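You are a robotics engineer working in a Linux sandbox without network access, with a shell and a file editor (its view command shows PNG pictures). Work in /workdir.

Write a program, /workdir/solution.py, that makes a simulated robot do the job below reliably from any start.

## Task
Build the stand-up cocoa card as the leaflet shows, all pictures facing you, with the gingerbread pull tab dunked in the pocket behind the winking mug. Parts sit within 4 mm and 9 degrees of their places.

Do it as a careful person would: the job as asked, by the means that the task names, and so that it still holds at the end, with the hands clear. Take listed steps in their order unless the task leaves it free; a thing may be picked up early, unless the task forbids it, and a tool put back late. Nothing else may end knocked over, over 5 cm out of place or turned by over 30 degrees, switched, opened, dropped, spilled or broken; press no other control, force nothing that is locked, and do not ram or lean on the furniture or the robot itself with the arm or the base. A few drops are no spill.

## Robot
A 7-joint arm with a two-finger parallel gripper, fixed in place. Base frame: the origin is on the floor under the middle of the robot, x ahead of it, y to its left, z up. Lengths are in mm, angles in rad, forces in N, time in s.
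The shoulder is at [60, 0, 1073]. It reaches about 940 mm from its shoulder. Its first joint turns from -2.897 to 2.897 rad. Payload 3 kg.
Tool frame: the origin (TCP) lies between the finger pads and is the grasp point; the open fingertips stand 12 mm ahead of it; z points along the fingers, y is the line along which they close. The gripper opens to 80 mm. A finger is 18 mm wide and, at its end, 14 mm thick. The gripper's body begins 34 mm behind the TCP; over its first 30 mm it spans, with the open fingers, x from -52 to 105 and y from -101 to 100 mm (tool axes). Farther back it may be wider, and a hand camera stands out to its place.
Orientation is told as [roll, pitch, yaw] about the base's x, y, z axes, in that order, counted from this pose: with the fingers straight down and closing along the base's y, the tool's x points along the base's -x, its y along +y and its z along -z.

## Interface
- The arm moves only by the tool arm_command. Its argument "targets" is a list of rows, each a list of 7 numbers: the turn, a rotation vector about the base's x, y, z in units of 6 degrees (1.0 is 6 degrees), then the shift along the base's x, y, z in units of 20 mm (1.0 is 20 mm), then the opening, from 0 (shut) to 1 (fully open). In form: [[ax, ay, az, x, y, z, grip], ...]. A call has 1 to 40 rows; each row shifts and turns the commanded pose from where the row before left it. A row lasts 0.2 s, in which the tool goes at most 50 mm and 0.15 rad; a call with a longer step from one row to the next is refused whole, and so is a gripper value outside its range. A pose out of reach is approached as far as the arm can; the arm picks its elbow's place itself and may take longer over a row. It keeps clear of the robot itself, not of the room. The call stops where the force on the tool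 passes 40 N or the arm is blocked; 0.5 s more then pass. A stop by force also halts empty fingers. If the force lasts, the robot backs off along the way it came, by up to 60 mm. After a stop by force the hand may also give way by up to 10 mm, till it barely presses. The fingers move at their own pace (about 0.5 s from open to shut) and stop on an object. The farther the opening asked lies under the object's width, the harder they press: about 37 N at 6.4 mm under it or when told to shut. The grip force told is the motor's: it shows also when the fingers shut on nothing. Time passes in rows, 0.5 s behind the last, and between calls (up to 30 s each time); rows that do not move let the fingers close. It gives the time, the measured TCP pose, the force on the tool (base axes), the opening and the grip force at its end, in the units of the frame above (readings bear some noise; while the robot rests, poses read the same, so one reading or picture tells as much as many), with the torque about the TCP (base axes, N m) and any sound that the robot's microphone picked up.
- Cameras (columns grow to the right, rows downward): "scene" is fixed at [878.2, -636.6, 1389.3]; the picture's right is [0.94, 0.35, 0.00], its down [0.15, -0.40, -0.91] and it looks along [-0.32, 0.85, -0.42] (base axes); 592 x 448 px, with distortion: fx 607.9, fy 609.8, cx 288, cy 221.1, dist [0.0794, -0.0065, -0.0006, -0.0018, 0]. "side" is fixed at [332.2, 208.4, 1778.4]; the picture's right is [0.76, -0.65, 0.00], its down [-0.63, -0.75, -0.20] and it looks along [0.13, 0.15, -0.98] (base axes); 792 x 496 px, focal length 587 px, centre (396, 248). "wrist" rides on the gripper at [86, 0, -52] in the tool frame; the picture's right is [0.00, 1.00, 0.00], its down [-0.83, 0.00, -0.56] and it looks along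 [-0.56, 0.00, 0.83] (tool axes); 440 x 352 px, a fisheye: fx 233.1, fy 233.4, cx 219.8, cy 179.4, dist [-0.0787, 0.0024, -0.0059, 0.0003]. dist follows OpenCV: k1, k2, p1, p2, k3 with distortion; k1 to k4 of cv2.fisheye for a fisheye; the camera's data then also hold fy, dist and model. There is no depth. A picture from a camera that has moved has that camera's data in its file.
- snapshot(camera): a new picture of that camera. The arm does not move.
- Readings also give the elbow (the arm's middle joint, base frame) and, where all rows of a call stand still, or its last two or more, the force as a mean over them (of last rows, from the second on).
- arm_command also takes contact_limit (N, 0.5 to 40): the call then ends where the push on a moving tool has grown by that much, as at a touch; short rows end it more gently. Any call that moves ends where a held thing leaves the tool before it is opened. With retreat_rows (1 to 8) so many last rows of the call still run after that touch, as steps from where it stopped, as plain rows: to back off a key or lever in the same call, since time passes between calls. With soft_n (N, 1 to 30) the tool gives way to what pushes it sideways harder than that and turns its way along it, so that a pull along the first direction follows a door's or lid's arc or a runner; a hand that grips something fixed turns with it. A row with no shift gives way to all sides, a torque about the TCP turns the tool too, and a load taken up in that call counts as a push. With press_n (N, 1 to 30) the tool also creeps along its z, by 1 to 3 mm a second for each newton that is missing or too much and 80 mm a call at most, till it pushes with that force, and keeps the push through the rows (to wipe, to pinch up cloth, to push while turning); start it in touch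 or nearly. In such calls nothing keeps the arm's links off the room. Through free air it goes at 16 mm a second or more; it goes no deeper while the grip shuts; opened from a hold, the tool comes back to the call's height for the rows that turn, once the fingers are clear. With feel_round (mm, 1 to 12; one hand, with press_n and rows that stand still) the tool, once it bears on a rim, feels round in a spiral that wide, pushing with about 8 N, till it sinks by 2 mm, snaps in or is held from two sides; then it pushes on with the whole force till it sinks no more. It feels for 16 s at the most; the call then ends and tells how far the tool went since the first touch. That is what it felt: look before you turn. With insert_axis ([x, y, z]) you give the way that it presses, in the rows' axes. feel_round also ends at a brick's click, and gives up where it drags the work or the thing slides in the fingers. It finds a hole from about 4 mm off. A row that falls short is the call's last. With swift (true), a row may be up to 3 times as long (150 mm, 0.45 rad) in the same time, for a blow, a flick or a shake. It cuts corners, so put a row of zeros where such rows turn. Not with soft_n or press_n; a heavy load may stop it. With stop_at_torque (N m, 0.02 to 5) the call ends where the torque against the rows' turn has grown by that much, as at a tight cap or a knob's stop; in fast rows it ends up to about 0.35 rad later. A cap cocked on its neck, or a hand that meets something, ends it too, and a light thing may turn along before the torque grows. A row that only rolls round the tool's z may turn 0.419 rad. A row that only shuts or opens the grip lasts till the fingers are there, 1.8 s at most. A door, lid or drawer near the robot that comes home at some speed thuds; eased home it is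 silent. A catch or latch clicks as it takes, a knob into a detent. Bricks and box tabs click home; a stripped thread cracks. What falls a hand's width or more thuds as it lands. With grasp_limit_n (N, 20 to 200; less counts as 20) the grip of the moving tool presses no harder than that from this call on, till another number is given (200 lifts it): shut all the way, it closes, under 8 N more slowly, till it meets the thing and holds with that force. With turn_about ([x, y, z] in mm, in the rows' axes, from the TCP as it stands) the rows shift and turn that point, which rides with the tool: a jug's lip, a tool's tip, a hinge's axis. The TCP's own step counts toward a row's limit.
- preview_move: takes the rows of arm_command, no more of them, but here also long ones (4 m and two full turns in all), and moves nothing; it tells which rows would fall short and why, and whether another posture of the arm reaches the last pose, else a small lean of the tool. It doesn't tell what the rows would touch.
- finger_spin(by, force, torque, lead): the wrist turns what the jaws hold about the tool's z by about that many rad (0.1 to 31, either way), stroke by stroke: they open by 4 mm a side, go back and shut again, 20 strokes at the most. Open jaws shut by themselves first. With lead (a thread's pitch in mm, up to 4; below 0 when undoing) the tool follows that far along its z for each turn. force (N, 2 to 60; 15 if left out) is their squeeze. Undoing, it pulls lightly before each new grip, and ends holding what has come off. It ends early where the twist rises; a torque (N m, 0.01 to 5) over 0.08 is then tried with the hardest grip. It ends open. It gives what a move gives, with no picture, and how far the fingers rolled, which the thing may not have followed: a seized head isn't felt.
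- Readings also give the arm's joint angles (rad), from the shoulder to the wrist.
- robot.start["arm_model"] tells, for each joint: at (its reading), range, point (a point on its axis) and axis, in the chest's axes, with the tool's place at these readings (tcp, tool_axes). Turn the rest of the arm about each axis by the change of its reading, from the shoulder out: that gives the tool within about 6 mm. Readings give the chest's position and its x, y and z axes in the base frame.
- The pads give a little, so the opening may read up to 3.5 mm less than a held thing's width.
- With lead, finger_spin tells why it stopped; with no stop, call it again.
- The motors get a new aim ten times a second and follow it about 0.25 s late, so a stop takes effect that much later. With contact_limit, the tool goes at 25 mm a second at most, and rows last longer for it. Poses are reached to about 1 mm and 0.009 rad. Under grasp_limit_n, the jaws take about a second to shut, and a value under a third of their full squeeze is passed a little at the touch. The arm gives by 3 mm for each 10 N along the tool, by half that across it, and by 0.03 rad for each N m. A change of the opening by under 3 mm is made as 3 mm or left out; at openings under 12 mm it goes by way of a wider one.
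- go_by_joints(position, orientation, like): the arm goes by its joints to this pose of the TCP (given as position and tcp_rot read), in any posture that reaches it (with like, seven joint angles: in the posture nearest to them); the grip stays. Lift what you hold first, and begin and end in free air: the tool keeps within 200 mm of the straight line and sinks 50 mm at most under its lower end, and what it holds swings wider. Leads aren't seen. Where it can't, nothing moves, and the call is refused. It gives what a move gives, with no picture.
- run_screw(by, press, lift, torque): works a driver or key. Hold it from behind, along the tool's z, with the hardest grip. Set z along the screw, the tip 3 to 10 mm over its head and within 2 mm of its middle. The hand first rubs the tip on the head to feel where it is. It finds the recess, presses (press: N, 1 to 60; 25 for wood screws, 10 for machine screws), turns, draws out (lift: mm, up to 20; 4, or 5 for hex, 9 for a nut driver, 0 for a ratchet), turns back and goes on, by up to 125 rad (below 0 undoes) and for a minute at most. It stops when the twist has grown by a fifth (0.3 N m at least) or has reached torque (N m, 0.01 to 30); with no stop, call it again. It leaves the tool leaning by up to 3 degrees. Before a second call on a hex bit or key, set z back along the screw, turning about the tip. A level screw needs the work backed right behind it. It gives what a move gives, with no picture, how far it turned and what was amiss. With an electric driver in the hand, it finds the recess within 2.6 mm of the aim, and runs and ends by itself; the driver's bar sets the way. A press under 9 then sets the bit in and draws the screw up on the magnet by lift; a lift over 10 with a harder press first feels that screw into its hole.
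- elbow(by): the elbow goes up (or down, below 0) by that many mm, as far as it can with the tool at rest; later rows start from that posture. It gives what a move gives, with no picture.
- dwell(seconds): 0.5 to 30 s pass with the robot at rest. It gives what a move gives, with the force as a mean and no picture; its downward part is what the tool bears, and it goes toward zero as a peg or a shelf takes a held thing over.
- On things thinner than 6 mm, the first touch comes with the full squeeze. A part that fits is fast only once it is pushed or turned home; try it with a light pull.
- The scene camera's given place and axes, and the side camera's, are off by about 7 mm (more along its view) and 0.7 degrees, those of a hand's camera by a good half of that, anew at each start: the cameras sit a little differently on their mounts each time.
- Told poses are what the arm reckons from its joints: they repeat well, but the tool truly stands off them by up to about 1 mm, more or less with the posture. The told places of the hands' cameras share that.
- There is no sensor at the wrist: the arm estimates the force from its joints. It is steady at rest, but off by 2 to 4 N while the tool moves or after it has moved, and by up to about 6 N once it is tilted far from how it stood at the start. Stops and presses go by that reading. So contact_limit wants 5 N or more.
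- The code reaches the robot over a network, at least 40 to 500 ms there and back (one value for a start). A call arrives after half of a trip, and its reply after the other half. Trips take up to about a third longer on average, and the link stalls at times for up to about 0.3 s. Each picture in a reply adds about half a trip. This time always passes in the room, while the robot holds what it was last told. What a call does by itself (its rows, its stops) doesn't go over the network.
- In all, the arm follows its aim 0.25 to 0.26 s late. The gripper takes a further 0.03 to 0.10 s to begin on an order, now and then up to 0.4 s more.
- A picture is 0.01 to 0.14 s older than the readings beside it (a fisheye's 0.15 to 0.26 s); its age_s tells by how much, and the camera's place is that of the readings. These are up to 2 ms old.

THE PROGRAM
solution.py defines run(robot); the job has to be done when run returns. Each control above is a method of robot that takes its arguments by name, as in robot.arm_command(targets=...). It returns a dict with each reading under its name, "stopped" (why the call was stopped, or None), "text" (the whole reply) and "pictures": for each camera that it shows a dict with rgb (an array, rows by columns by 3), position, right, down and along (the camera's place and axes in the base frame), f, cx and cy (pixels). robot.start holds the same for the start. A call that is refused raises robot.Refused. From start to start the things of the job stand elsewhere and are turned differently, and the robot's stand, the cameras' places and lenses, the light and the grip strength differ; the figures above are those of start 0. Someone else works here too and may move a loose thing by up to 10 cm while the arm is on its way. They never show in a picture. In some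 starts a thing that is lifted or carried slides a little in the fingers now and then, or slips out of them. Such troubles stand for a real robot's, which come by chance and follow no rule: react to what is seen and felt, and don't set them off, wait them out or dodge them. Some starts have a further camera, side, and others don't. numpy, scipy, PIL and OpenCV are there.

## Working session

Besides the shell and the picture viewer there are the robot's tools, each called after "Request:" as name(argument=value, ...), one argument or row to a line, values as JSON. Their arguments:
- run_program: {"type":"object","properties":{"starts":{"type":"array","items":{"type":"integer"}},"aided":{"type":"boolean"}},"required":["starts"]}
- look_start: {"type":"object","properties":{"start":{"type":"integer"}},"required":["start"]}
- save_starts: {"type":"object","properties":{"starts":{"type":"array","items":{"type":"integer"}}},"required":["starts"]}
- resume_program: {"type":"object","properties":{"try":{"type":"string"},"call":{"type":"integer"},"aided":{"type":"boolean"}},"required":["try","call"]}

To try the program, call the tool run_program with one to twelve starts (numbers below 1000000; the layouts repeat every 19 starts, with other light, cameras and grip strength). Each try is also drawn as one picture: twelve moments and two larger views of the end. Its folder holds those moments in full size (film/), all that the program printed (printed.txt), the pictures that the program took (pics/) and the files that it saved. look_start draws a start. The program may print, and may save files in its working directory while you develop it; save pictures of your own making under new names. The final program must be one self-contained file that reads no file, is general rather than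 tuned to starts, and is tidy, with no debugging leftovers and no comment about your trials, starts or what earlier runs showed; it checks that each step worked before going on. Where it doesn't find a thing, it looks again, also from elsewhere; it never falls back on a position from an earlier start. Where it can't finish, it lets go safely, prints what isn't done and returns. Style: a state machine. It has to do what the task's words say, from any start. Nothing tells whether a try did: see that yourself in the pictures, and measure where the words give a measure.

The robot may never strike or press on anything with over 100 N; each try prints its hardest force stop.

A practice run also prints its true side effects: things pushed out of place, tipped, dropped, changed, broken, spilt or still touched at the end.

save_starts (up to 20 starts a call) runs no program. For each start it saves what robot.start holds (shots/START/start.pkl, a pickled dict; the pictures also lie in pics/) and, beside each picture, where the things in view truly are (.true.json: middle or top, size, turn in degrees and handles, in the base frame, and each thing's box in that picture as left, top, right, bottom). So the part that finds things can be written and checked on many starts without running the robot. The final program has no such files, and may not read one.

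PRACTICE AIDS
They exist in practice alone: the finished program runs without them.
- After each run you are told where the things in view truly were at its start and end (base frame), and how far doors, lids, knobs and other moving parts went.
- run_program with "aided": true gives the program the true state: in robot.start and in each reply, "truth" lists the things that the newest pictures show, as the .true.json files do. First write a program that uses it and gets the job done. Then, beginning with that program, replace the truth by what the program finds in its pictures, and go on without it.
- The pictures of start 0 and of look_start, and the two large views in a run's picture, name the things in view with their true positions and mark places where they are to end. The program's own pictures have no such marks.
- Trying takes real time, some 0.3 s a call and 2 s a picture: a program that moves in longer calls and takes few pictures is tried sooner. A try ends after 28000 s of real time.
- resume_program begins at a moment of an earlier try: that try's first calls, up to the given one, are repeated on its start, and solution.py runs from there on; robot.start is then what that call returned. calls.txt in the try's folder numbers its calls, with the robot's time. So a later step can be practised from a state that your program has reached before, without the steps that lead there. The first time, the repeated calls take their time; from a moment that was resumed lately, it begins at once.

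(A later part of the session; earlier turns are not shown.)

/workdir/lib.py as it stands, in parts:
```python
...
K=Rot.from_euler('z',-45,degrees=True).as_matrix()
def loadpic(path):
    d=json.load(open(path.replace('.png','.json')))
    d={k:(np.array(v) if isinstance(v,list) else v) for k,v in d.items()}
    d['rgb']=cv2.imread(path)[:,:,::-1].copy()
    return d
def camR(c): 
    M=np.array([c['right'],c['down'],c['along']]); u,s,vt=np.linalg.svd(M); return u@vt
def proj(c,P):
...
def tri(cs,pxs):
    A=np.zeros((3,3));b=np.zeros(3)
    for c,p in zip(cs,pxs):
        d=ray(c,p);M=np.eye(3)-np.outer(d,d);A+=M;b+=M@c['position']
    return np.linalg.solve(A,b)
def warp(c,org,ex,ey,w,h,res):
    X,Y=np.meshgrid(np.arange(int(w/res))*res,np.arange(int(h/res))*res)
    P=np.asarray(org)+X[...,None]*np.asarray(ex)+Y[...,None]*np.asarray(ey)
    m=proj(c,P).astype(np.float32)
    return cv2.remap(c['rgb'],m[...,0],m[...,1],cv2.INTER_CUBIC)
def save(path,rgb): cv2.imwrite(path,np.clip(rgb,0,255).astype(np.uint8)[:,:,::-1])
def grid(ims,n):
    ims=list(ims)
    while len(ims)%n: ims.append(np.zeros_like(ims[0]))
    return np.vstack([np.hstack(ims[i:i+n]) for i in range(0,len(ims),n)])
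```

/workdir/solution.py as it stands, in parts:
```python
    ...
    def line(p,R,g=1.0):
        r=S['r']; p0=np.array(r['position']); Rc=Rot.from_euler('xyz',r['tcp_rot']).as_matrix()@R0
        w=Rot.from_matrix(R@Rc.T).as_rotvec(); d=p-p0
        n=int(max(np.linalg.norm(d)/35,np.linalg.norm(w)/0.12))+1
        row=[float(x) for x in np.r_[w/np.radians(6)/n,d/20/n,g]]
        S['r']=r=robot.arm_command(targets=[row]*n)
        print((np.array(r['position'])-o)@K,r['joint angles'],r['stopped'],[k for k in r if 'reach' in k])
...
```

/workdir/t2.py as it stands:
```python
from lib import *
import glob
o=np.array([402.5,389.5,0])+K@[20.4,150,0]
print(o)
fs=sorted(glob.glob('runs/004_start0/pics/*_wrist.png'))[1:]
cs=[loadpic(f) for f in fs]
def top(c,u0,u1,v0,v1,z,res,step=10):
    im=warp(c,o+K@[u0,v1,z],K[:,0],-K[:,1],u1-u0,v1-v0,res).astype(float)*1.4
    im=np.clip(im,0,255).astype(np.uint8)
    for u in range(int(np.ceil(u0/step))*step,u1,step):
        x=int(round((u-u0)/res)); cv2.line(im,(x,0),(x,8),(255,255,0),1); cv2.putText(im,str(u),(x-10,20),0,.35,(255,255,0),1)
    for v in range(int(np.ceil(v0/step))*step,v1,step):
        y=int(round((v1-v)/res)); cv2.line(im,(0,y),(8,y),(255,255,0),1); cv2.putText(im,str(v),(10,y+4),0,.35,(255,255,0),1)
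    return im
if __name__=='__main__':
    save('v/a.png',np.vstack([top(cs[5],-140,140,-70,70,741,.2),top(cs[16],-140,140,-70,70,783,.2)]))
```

View /workdir/v/a.png

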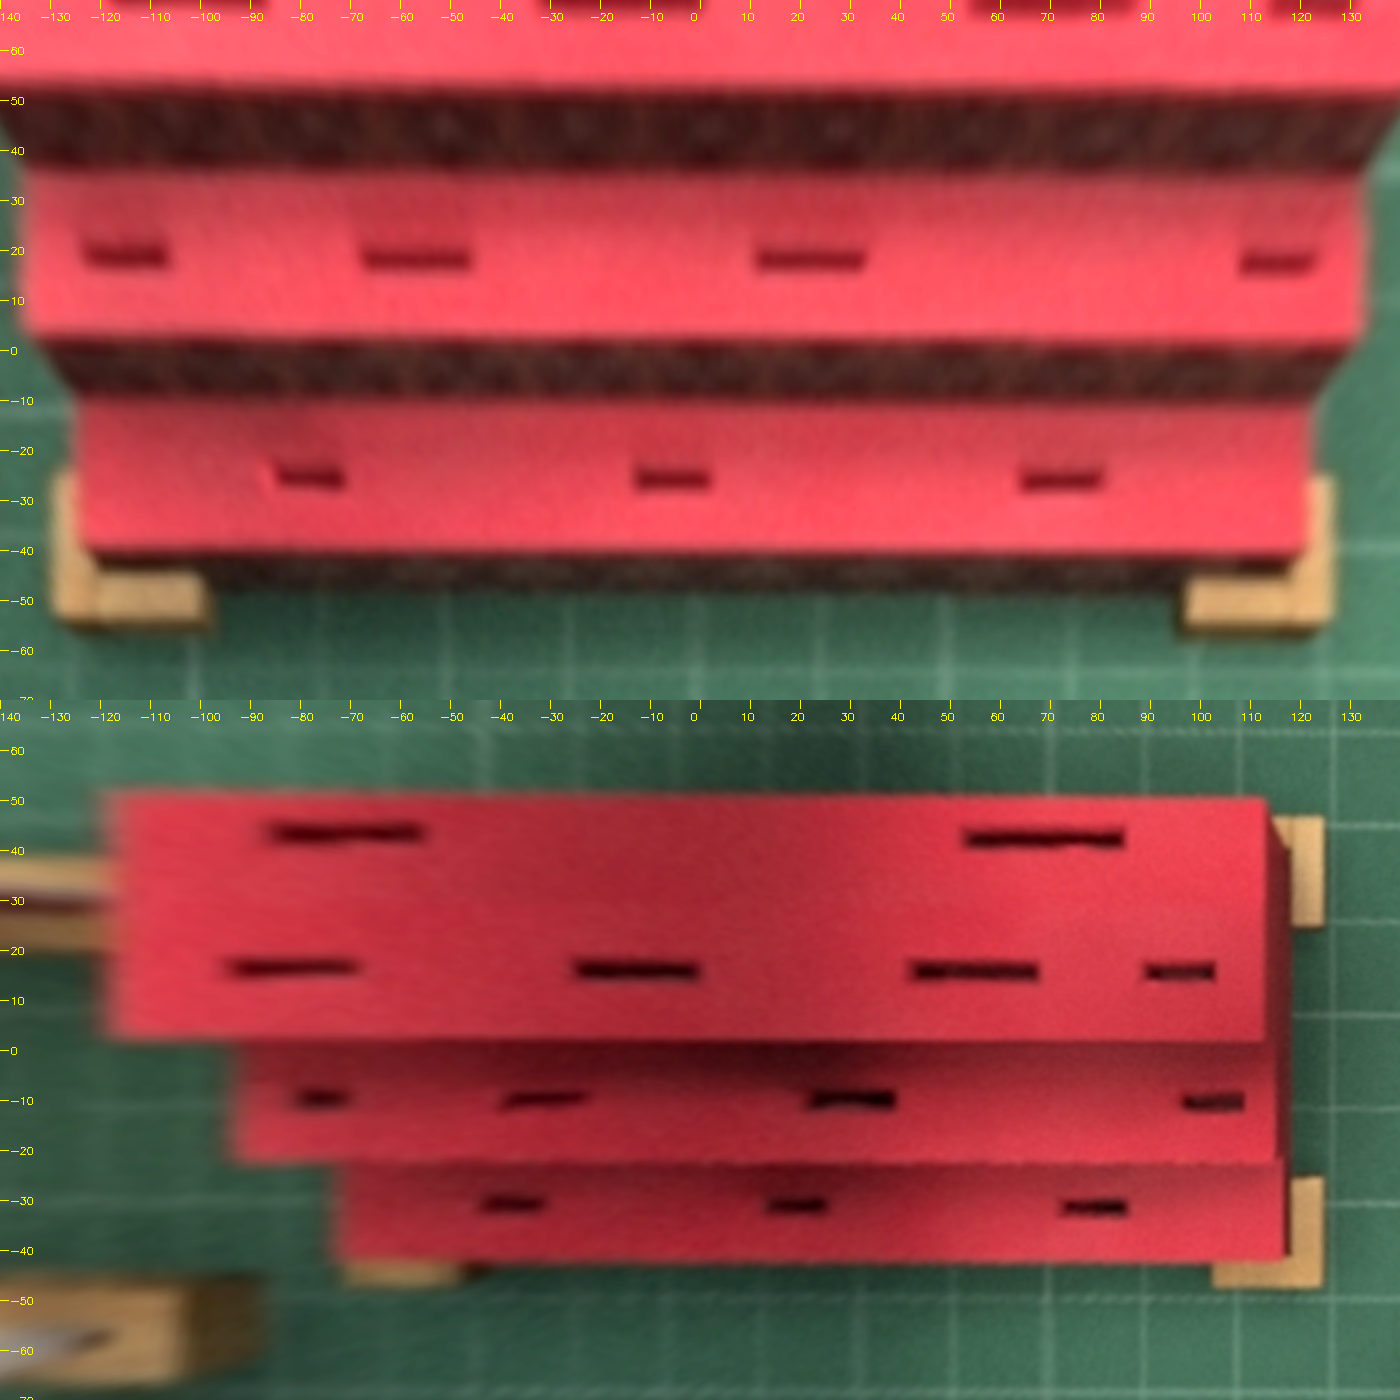

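```bash
cd /workdir; cat > t3.py <<'E'
from t2 import *
save('v/a.png',np.vstack([np.hstack([top(cs[3],-400,-100,-205,125,755,.35,20),top(cs[13],110,410,-205,125,755,.35,20)]),np.hstack([top(cs[20],-400,-100,-205,125,741,.35,20),top(cs[15],110,410,-205,125,741,.35,20)])]))
E
python3 t3.py
```

```text
[522.99 481.14   0.  ]
```

View /workdir/v/a.png

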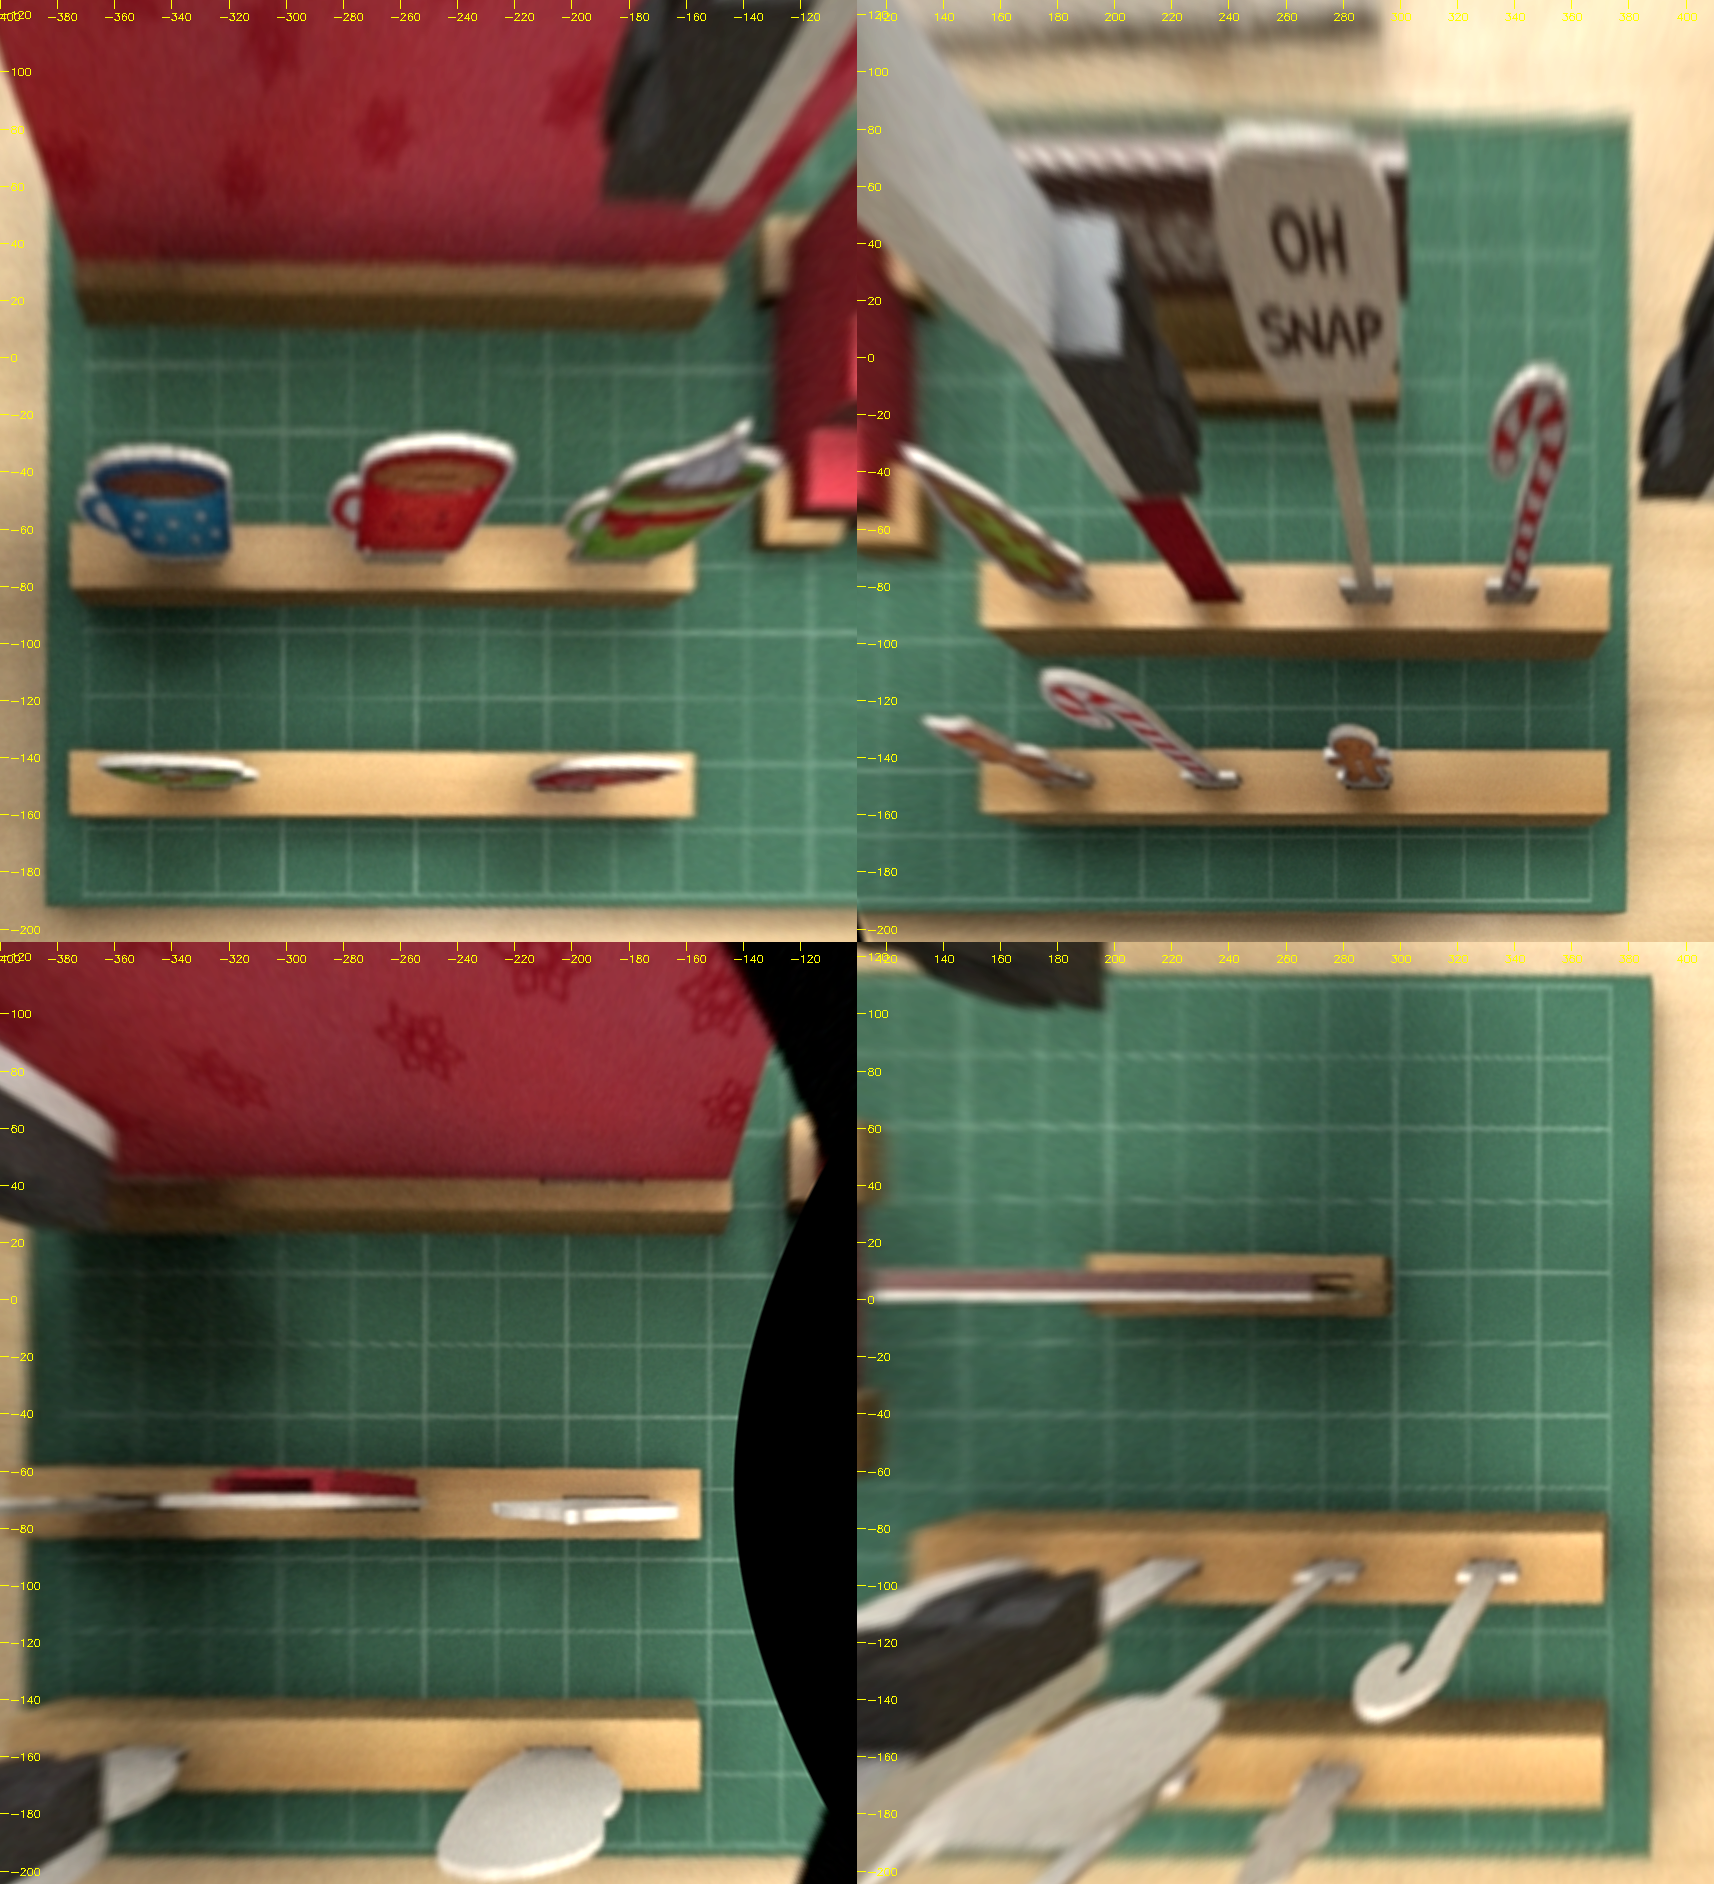

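```bash
cd /workdir; cat > ba.py <<'E'
from lib import *
import glob,sys
from scipy.optimize import least_squares
from scipy.ndimage import map_coordinates, gaussian_filter1d
O=np.array([522.99,481.14,741.])
P=dict(bl=-114.5,br=114.5,v0=-51,v1=-25,v2=1,v3=51,z1=14,z2=28,z3=42,rw=11,rz=14,LL=-375,LR=-155,RL=155,RR=375,r1=-150,r2=-70,r3=30,r4=-150,r5=-85,BL=-370,BR=-150,
  ml=-390,mr=390,mf=-195,mb=115,hl=200,hr=300,hv=5,hw=10,hz=4,r3w=10,r3z=14)
def model(p):
    S=[]
    for u in range(-375,376,25): S.append(((u,-190,0),(u,110,0),'r',62))
    for v in range(-190,111,25): S.append(((-375,v,0),(375,v,0),'r',152))
    def rect(u0,u1,v0,v1,z,kind,n1,n2,sides='fblr'):
        if 'f' in sides:S.append(((u0,v0,z),(u1,v0,z),kind,n1))
        if 'b' in sides:S.append(((u1,v1,z),(u0,v1,z),kind,n1))
        if 'l' in sides:S.append(((u0,v1,z),(u0,v0,z),kind,n2))
        if 'r' in sides:S.append(((u1,v0,z),(u1,v1,z),kind,n2))
    rect(p['bl'],p['br'],p['v0'],p['v1'],p['z1'],'e',50,6,'flr')
    rect(p['bl'],p['br'],p['v1'],p['v2'],p['z2'],'e',50,6,'flr')
    rect(p['bl'],p['br'],p['v2'],p['v3'],p['z3'],'e',50,12)
    for a,b,r in (('LL','LR','r1'),('LL','LR','r2'),('RL','RR','r4'),('RL','RR','r5')):
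        rect(p[a],p[b],p[r]-p['rw'],p[r]+p['rw'],p['rz'],'e',50,6)
    rect(p['BL'],p['BR'],p['r3']-p['r3w'],p['r3']+p['r3w'],p['r3z'],'e',50,6)
    rect(p['hl'],p['hr'],p['hv']-p['hw'],p['hv']+p['hw'],p['hz'],'e',25,5)
    rect(p['ml'],p['mr'],p['mf'],p['mb'],0,'e',100,40)
    pts=[];tan=[];kind=[];seg=[]
    for i,(a,b,k,n) in enumerate(S):
        a=np.array(a,float);b=np.array(b,float);t=(np.arange(n)+1)/(n+1)
        pts.append(a+t[:,None]*(b-a));tan.append(np.tile((b-a)/np.linalg.norm(b-a),(n,1)));kind+=[k]*n;seg+=[i]*n
    return np.vstack(pts),np.vstack(tan),np.array(kind),np.array(seg)
BOX=[(-126,126,-62,62,-1,7),(-114,114,-50,50,0,13.5),(-114,114,-24.5,50,0,27.5),(-114,114,1.5,50,0,41.5),(-374,-156,-160,-140,0,13.5),(-374,-156,-80,-60,0,13.5),(156,374,-160,-140,0,13.5),(156,374,-95,-75,0,13.5),(-369,-151,21,39,0,13),(-376,-144,28,36,14,106),(194,306,0,10,0,43)]
for u,v,w,h in ((290,-150,21,43),(186,-85,28,48),(185,-150,22,46),(337.5,-85,23,61),(234.4,-150,23,61),(-200.5,-150,43,54),(-331,-150,45,54),(-188.5,-70,48,69),(-339,-70,47,60),(-261.7,-67,50,61),(290,-85,30,83),(237,-87,17,83)):
    BOX.append((u-w/2-1,u+w/2+1,v-4,v+4,13,h+1))
BOX=np.array(BOX,float)
def hidden(pts,eye):
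    d=eye-pts;d[np.abs(d)<1e-9]=1e-9
    t0=(BOX[None,:,0::2]-pts[:,None])/d[:,None];t1=(BOX[None,:,1::2]-pts[:,None])/d[:,None]
    lo=np.minimum(t0,t1).max(2);hi=np.maximum(t0,t1).min(2)
    return ((lo<hi)&(hi>0.002)&(lo<1)).any(1)
def adj(c,x):
    c=dict(c);R=camR(c)
    c['position']=c['position']+R.T@x[:3]
    R=Rot.from_rotvec(x[3:6]*1e-3).as_matrix().T@R
    c['right'],c['down'],c['along']=R
    return c
def tokit(c,x,O=O):
    c=dict(c);Kk=Rot.from_euler('z',x[3]*1e-3).as_matrix()@K
    c['position']=(c['position']-O-K@x[:3])@Kk
    for k in('right','down','along'):c[k]=c[k]@Kk
    return c
def measure(c,pts,tan,kind,L):
    im=c['rgb'].astype(float)
    px=proj(c,pts);t=proj(c,pts+tan*.5)-px;t/=np.linalg.norm(t,axis=1,keepdims=True)+1e-9;n=np.c_[-t[:,1],t[:,0]]
    dist=np.linalg.norm(pts-c['position'],axis=1)
    ok=(np.hypot(px[:,0]-220,px[:,1]-179)<205)&(px[:,1]>6)&(px[:,1]<310)&(dist<260)&~((px[:,1]>238)&(np.abs(np.abs(px[:,0]-220)-125)<52))
    ok&=~hidden(pts.copy(),c['position'])
    i=np.where(ok)[0]
    s=np.arange(-L-4,L+4.01,.5)
    prof=0
    for a in(-1.5,0,1.5):
        q=px[i,None]+n[i,None]*s[None,:,None]+t[i,None]*a
        prof=prof+np.stack([map_coordinates(im[...,k],[q[...,1],q[...,0]],order=1,mode='nearest') for k in range(3)],-1)/3
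    g=np.linalg.norm(gaussian_filter1d(prof,1.6,axis=1,order=1),axis=2)*2
    r=-gaussian_filter1d(prof.sum(2)/3,2.2,axis=1,order=2,mode='nearest',truncate=6)*4
    sc=np.where((kind[i]=='r')[:,None],r*6,g)
    w=sc*(np.abs(s)<=L)
    j=w.argmax(1).clip(1,len(s)-2);a=np.arange(len(i))
    y0,y1,y2=sc[a,j-1],sc[a,j],sc[a,j+1]
    off=s[j]+.5*.5*(y0-y2)/np.minimum(y0-2*y1+y2,-1e-9)
    good=(y1>=y0)&(y1>=y2)&(y1>5)
    green=(prof[...,1]>prof[...,0]*1.1).all(1)
    good&=np.where(kind[i]=='r',green,True)
    i=i[good]
    return i,px[i]+n[i]*off[good,None],n[i]
if __name__=='__main__':
    fs=sorted(glob.glob('runs/004_start0/pics/*_wrist.png'))[1:24]
    cs=[loadpic(f) for f in fs]
    names=list(P);N=len(cs)
    x=np.r_[np.zeros(10),[P[k] for k in names],np.zeros(6*N),np.zeros(4)]
    x0=x.copy();M=len(names)
    def cam(x,k):
        c=tokit(adj(cs[k],x[:6]+x[10+M+6*k:16+M+6*k]),x[6:10])
        c['f']+=x[-4];c['fy']+=x[-4];c['cx']+=x[-3];c['cy']+=x[-2];c['dist']=c['dist']+[x[-1]*1e-3,0,0,0]
        return c
    for it,L in enumerate((6,4,3,2,2)):
        pts,tan,kind,seg=model(dict(zip(names,x[10:10+M])))
        ms=[measure(cam(x,k),pts,tan,kind,L) for k in range(N)]
        sig=np.r_[[5]*3,[10]*3,[3]*3,5,[3 if it>0 else .3]*M,([.4]*3+[1.]*3)*N,[1e-3]*4 if it<4 else [1,1,1,5]]
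        def res(x):
            pts=model(dict(zip(names,x[10:10+M])))[0]
            return np.concatenate([((proj(cam(x,k),pts[i])-m)*n).sum(1)/.3 for k,(i,m,n) in enumerate(ms)])
        for _ in range(3):
            r=res(x);J=np.stack([(res(x+np.eye(len(x))[j]*1e-3)-r)*1e3 for j in range(len(x))],1)
            w=1/(1+(r/(L*.7))**2)**2/10
            H=J.T@(J*w[:,None])+np.diag(1/sig**2)
            x=x-np.linalg.solve(H,J.T@(w*r)+(x-x0)/sig**2)
        print(L,len(r),np.median(np.abs(res(x)))*.3,x[:10],x[-4:])
        if it==3: xs=x.copy()
    x=xs
    sd=np.sqrt(np.diag(np.linalg.inv(H)))
    print({k:round(float(v),2) for k,v in zip(names,x[10:10+M])})
    print(sd[:10]);print(x[10+M:-4].reshape(-1,6))
    out=[cam(x,k) for k in range(N)]
    pickle.dump(out,open('cal4.pkl','wb'))
    ims=[]
    for k in (3,10,17,20):
        im=cv2.resize(cs[k]['rgb'],None,fx=2,fy=2);i,m,n=ms[k];e=((proj(out[k],pts[i])-m)*n).sum(1)
        for p,ee in zip(m,e): cv2.circle(im,tuple(int(round(a*2+.5)) for a in p),1,(0,255,255) if abs(ee)<.5 else (255,0,255),-1)
        ims.append(im)
    save('v/a.png',grid(ims,2))
E
time python3 ba.py
```

```text
6 12497 0.16328802944966125 [-0.29 -0.37 -0.49  3.96 -1.7  -4.99 -0.37  0.01  0.1   1.  ] [ 0.  0. -0. -0.]
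4 12645 0.14697851536447826 [-0.28 -0.43 -0.59  3.85 -1.78 -4.44 -0.31 -0.04  0.18  0.44] [ 0.  0. -0.  0.]
3 12827 0.14189639550396455 [-0.28 -0.44 -0.6   3.76 -1.73 -4.4  -0.32 -0.03  0.2   0.46] [ 0.  0. -0.  0.]
2 13128 0.1381448998590573 [-0.31 -0.49 -0.59  3.63 -1.67 -4.4  -0.32 -0.    0.19  0.53] [ 0.  0. -0. -0.]
2 13114 0.1322572658864658 [-0.32 -0.74 -1.09  3.29  1.03 -4.14 -0.31 -0.01  0.06  0.41] [ 0.8   0.58 -0.14 -2.1 ]
{'bl': -114.88, 'br': 114.19, 'v0': -51.17, 'v1': -24.56, 'v2': 2.38, 'v3': 51.27, 'z1': 14.11, 'z2': 27.99, 'z3': 41.95, 'rw': 11.28, 'rz': 12.99, 'LL': -375.23, 'LR': -154.97, 'RL': 154.37, 'RR': 374.83, 'r1': -149.64, 'r2': -69.85, 'r3': 28.89, 'r4': -149.69, 'r5': -84.79, 'BL': -369.99, 'BR': -149.99, 'ml': -389.4, 'mr': 388.9, 'mf': -194.48, 'mb': 114.37, 'hl': 199.91, 'hr': 299.79, 'hv': 5.36, 'hw': 10.16, 'hz': 5.41, 'r3w': 7.79, 'r3z': 17.05}
[0.15 1.45 2.12 0.82 1.15 0.45 0.13 0.12 2.56 0.45]
[[-0.19 -0.35  0.15  0.48 -0.2  -0.25]
 [ 0.06 -0.2  -0.02  0.24  0.16 -0.21]
 [ 0.1   0.09  0.02 -0.25  0.28 -0.23]
 [ 0.16  0.48 -0.01 -0.85  0.18 -0.25]
 [-0.12 -0.24  0.23  0.18 -0.3   0.24]
 [ 0.03  0.18 -0.23 -0.32  0.06  0.15]
 [ 0.09 -0.35 -0.03  0.28 -0.43 -0.43]
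 [ 0.16  0.   -0.12  0.01 -0.03  0.85]
 [ 0.06  0.27 -0.03 -0.45 -0.02 -0.04]
 [ 0.   -0.12  0.11  0.15 -0.26 -0.18]
 [-0.01  0.15  0.04 -0.03 -0.06  0.  ]
 [ 0.06  0.01  0.07  0.01  0.07  0.06]
 [ 0.04  0.03 -0.12  0.24 -0.39 -0.46]
 [-0.39 -0.15 -0.17  0.37 -0.2   0.36]
 [-0.02  0.04 -0.16  0.3  -0.09  0.09]
 [ 0.07 -0.01  0.1  -0.31  0.27 -0.01]
 [ 0.14  0.21 -0.04 -0.11  0.4  -0.13]
 [-0.33 -0.08  0.    0.22 -0.18  0.23]
 [-0.11  0.05  0.16 -0.19  0.03  0.23]
 [ 0.02  0.03  0.16 -0.1   0.36  0.16]
 [-0.11 -0.01 -0.23  0.04  0.23 -0.43]
 [ 0.08  0.15  0.09 -0.12  0.1  -0.15]
 [ 0.2  -0.17  0.    0.23  0.03  0.33]]
real	0m14.187s
user	0m15.872s
sys	0m0.184s
```

View /workdir/v/a.png

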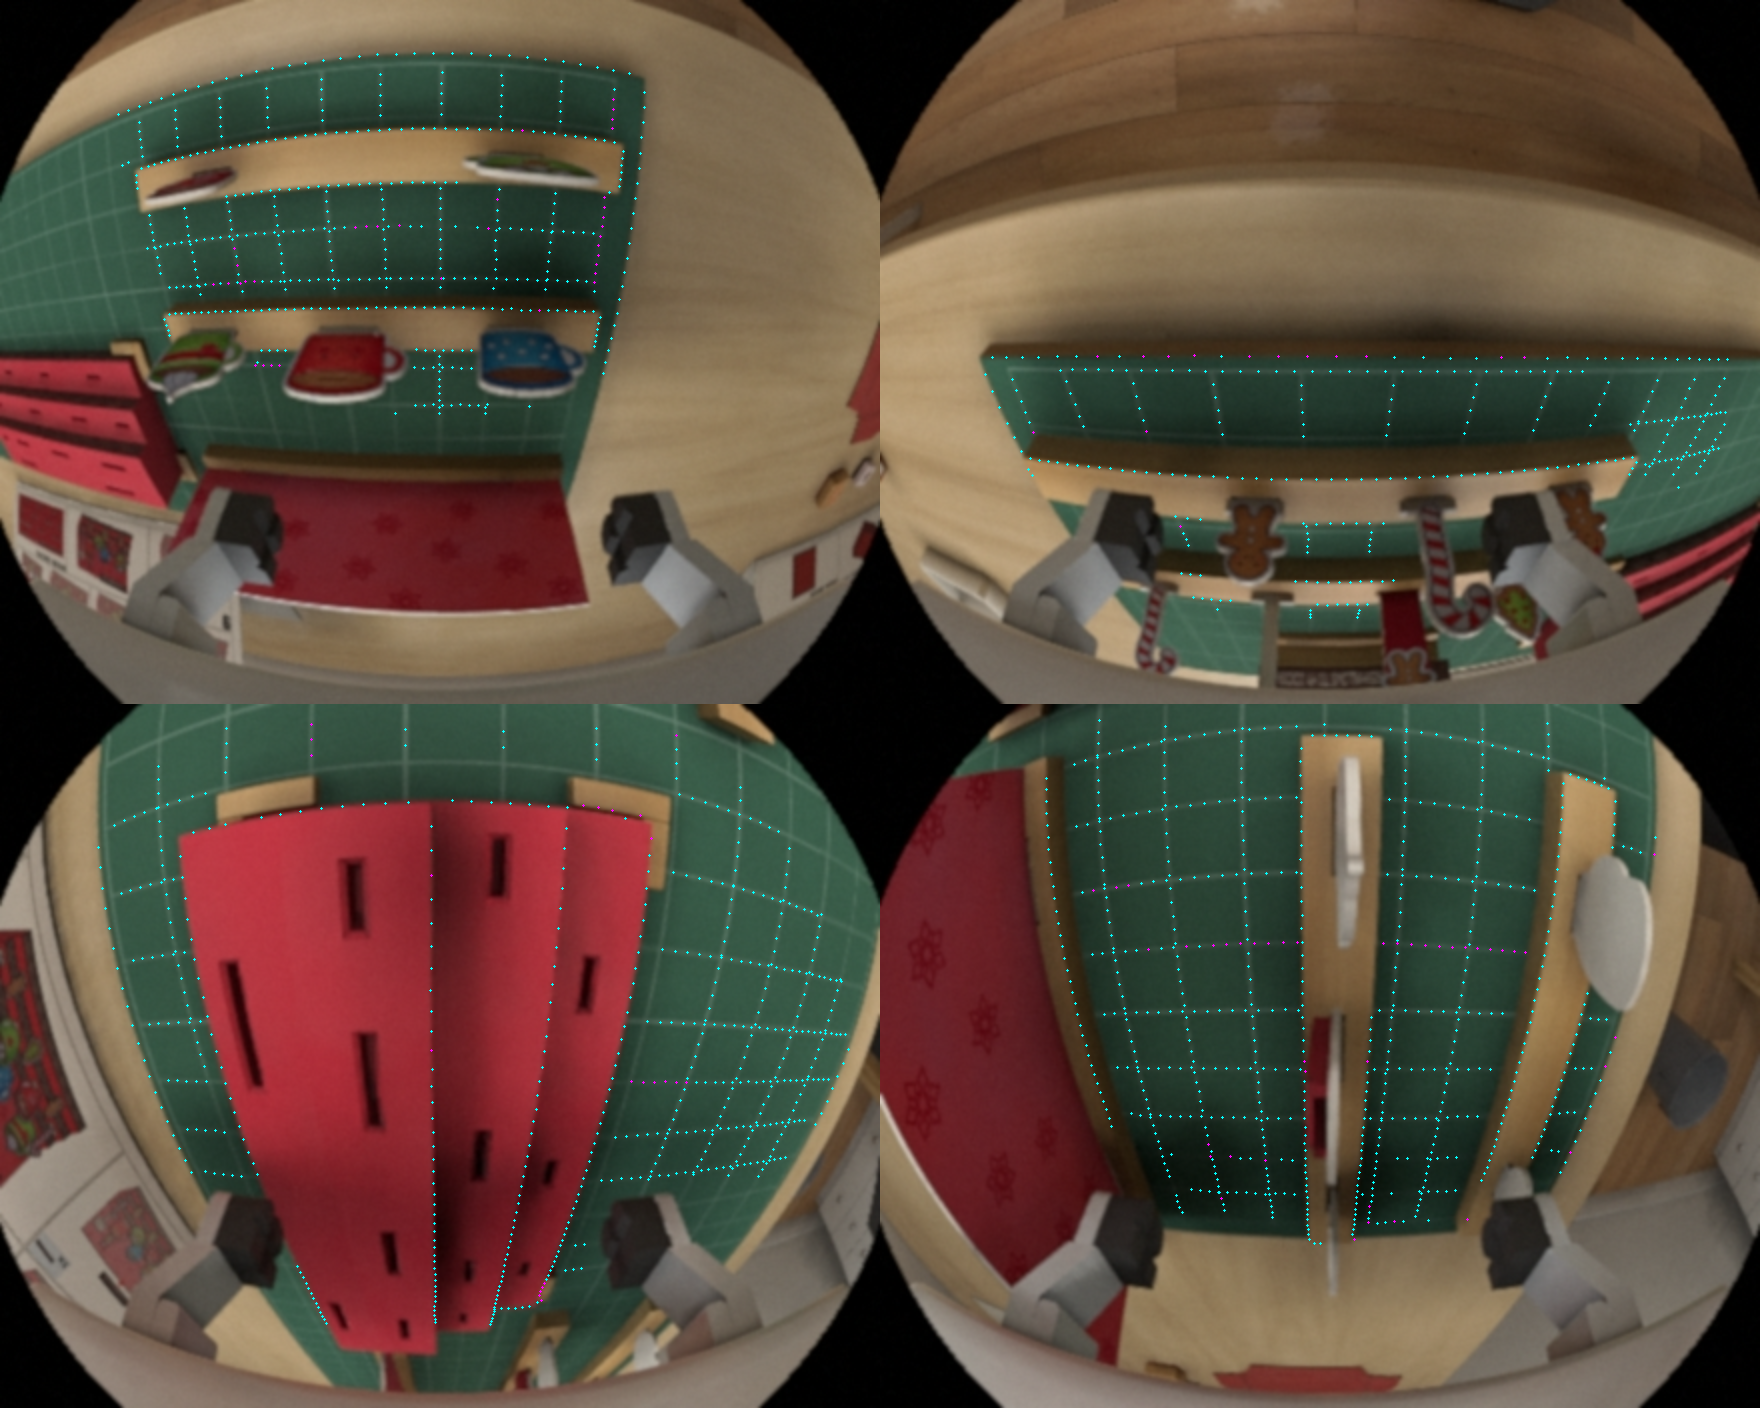

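```bash
cd /workdir; cat > t4.py <<'E'
from lib import *
cs=pickle.load(open('cal4.pkl','rb'))
from scipy.ndimage import label
S=[(-72,-38,14,12),(-4,-38,14,14),(68,-38,14,14),(-98,-11,28,14),(-48,-11,28,18),(20,-11,28,18),(99,-11,28,14),(-80,16,42,26),(-12,16,42,26),(56,16,42,26),(97,16,42,14),(-70,42,42,32),(70,42,42,32)]
for u,v,z,l in S:
    out=[]
    for k in (5,6,7,16,17,18):
        c=cs[k];res=.1
        d=np.array([u,v,z])-c['position'];px=proj(c,np.array([u,v,z]))
        if np.linalg.norm(d)>175 or px[1]>290 or px[1]<10 or abs(px[0]-220)>170 or (px[1]>235 and abs(px[0]-220)>60):continue
        im=warp(c,[u-25,v-6,z],[1,0,0],[0,1,0],50,12,res)[...,0].astype(float)
        bg=np.percentile(im,70);m=im<(bg+im.min())/2
        lb,n=label(m);j=lb[np.unravel_index(im.argmin(),im.shape)];y,x=np.nonzero(lb==j)
        out.append('%d:(%.1f %.1f l%.1f w%.1f du%d dv%d)'%(k,u-25+x.mean()*res,v-6+y.mean()*res,x.std()*res*12**.5,y.std()*res*12**.5,d[0],d[1]))
    print(u,v,*out)
def face(c,u0,u1,v,z0,z1,res,step=5,gain=1.5):
    im=np.clip(warp(c,[u0,v,z1],[1,0,0],[0,0,-1],u1-u0,z1-z0,res)*gain,0,255).astype(np.uint8)
    for u in range(int(np.ceil(u0/step))*step,u1,step):
        x=int(round((u-u0)/res)); cv2.line(im,(x,0),(x,6),(255,255,0),1)
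        if u%10==0: cv2.putText(im,str(u),(x-10,18),0,.35,(255,255,0),1)
    for z in range(int(np.ceil(z0/step))*step,z1,step):
        y=int(round((z1-z)/res)); cv2.line(im,(0,y),(6,y),(255,255,0),1)
        if z%10==0: cv2.putText(im,str(z),(8,y+4),0,.35,(255,255,0),1)
    return im
r=.16
save('v/a.png',np.vstack([np.hstack([face(cs[9],160,260,-151,5,65,r),face(cs[10],260,320,-151,5,65,r),face(cs[0],-360,-300,-151,5,65,r),face(cs[2],-230,-170,-151,5,65,r)]),
 np.hstack([face(cs[8],160,260,-86,5,90,r),face(cs[11],260,380,-86,5,90,r),face(cs[12],160,220,-86,5,90,r)]),
 np.hstack([face(cs[0],-380,-300,-71,5,75,r),face(cs[1],-300,-220,-71,5,75,r),face(cs[2],-220,-100,-71,5,75,r)])]))
E
python3 t4.py
```

```text
-72 -38 6:(-71.4 -37.7 l12.7 w4.4 du-20 dv99) 18:(-72.0 -37.7 l12.1 w4.3 du-108 dv-39)
-4 -38 6:(-4.4 -38.0 l15.2 w3.7 du47 dv99) 7:(-4.5 -35.8 l14.7 w7.8 du-54 dv99) 17:(-4.8 -35.6 l14.2 w7.4 du-119 dv-38) 18:(-3.7 -37.6 l13.0 w3.2 du-40 dv-39)
68 -38 7:(68.0 -36.5 l15.5 w7.3 du17 dv99) 17:(67.8 -37.6 l15.7 w3.3 du-47 dv-38)
-98 -11 18:(-94.7 -7.8 l16.6 w7.1 du-134 dv-12)
-48 -11 6:(-48.2 -11.5 l19.8 w3.3 du3 dv126) 18:(-47.5 -10.6 l18.3 w3.2 du-84 dv-12)
20 -11 7:(20.2 -9.2 l19.3 w7.8 du-30 dv126) 17:(18.9 -10.5 l19.8 w4.0 du-95 dv-11) 18:(20.0 -10.9 l18.8 w3.1 du-16 dv-12)
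99 -11 16:(119.5 -11.0 l9.0 w12.0 du-37 dv-11) 17:(99.8 -10.9 l12.7 w3.1 du-16 dv-11)
-80 16 18:(-78.6 16.4 l22.8 w3.8 du-116 dv14)
-12 16 17:(-11.3 16.4 l24.9 w3.7 du-127 dv15) 18:(-11.5 15.8 l24.9 w2.8 du-48 dv14)
56 16 7:(55.8 15.7 l25.9 w4.8 du5 dv153) 16:(55.9 16.2 l24.8 w3.4 du-80 dv15) 17:(56.1 15.7 l25.7 w3.2 du-59 dv15)
97 16 16:(118.5 15.9 l7.0 w12.0 du-39 dv15) 17:(118.1 15.9 l7.7 w12.0 du-18 dv15)
-70 42
70 42 16:(69.4 42.6 l31.6 w3.3 du-66 dv41) 17:(70.4 42.4 l30.4 w3.0 du-45 dv41)
```

View /workdir/v/a.png

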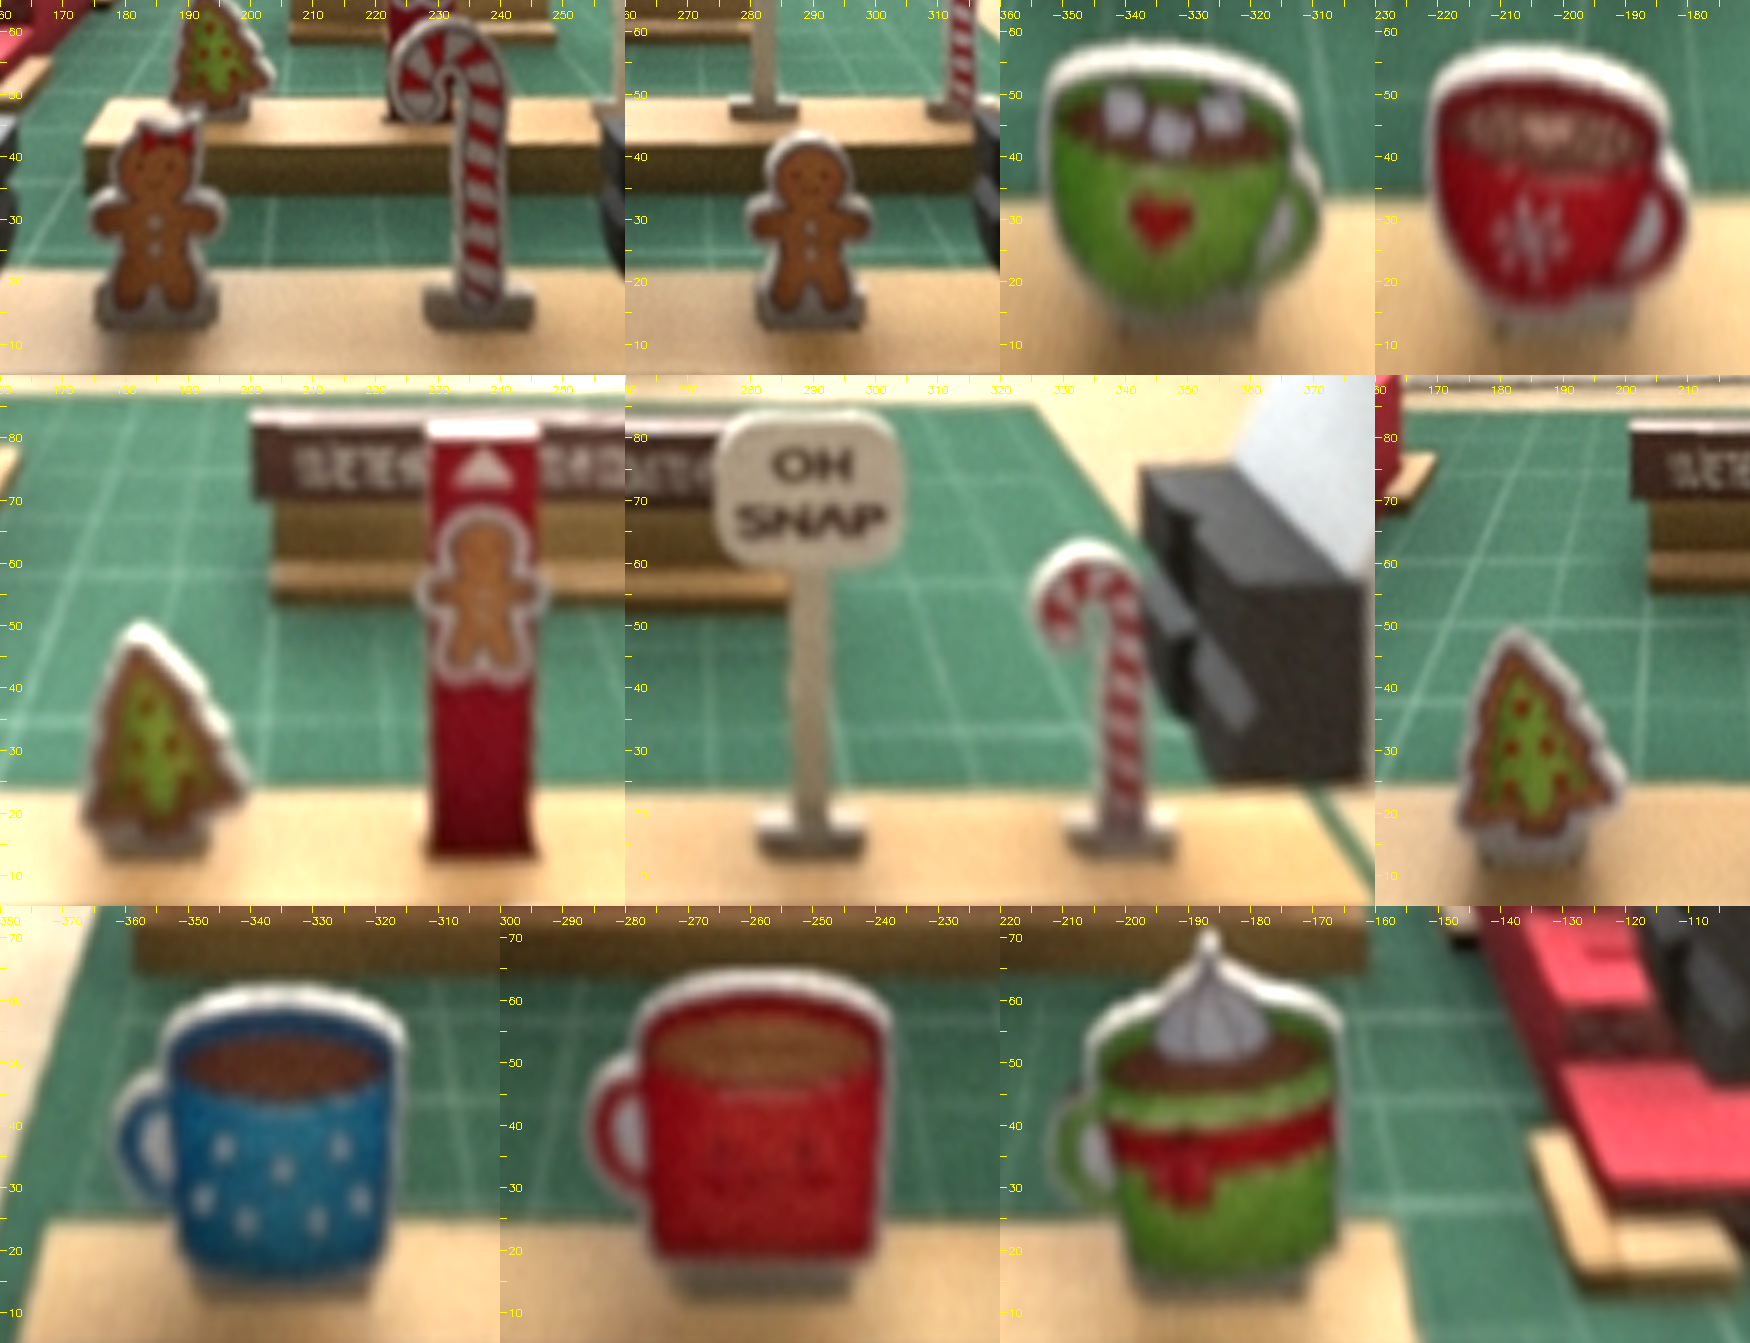

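```bash
cd /workdir; cat > t5.py <<'E'
from lib import *
import glob
from ba import adj
fs=sorted(glob.glob('runs/004_start0/pics/*_wrist.png'))[1:]
cs=[adj(loadpic(f),np.array([-.31,-.49,-.59,3.63,-1.67,-4.4])) for f in fs]
Kl=Rot.from_euler('z',-42,degrees=True).as_matrix()
a=np.radians(32)
up=Kl@[0,np.sin(a),np.cos(a)];ex=Kl[:,0];c0=np.array([756,605,863.])
n=np.cross(ex,up)
# find plane by triangulating two features
p1=tri([cs[31],cs[32]],[(0,0),(0,0)])
best=[]
for off in np.arange(-10,70,2.):
  for ang in (28,30,32,34,36):
    a=np.radians(ang);up=Kl@[0,np.sin(a),np.cos(a)];n=np.cross(ex,up)
    A=[warp(cs[k],c0+n*off-ex*20+up*(-40),ex,-up,110,100,1).astype(float).ravel() for k in (31,32)]
    best.append((np.corrcoef(*A)[0,1],off,ang))
_,off,ang=max(best);print(max(best))
a=np.radians(ang);up=Kl@[0,np.sin(a),np.cos(a)];n=np.cross(ex,up)
save('v/a.png',np.vstack([warp(cs[32],c0+n*off+ex*55+up*(-60),ex,-up,160,90,.1),warp(cs[31],c0+n*off-ex*90+up*(-60),ex,-up,160,90,.1)])*1.8)
E
python3 t5.py
```

```text
(np.float64(0.885691715442422), np.float64(20.0), 30)
```

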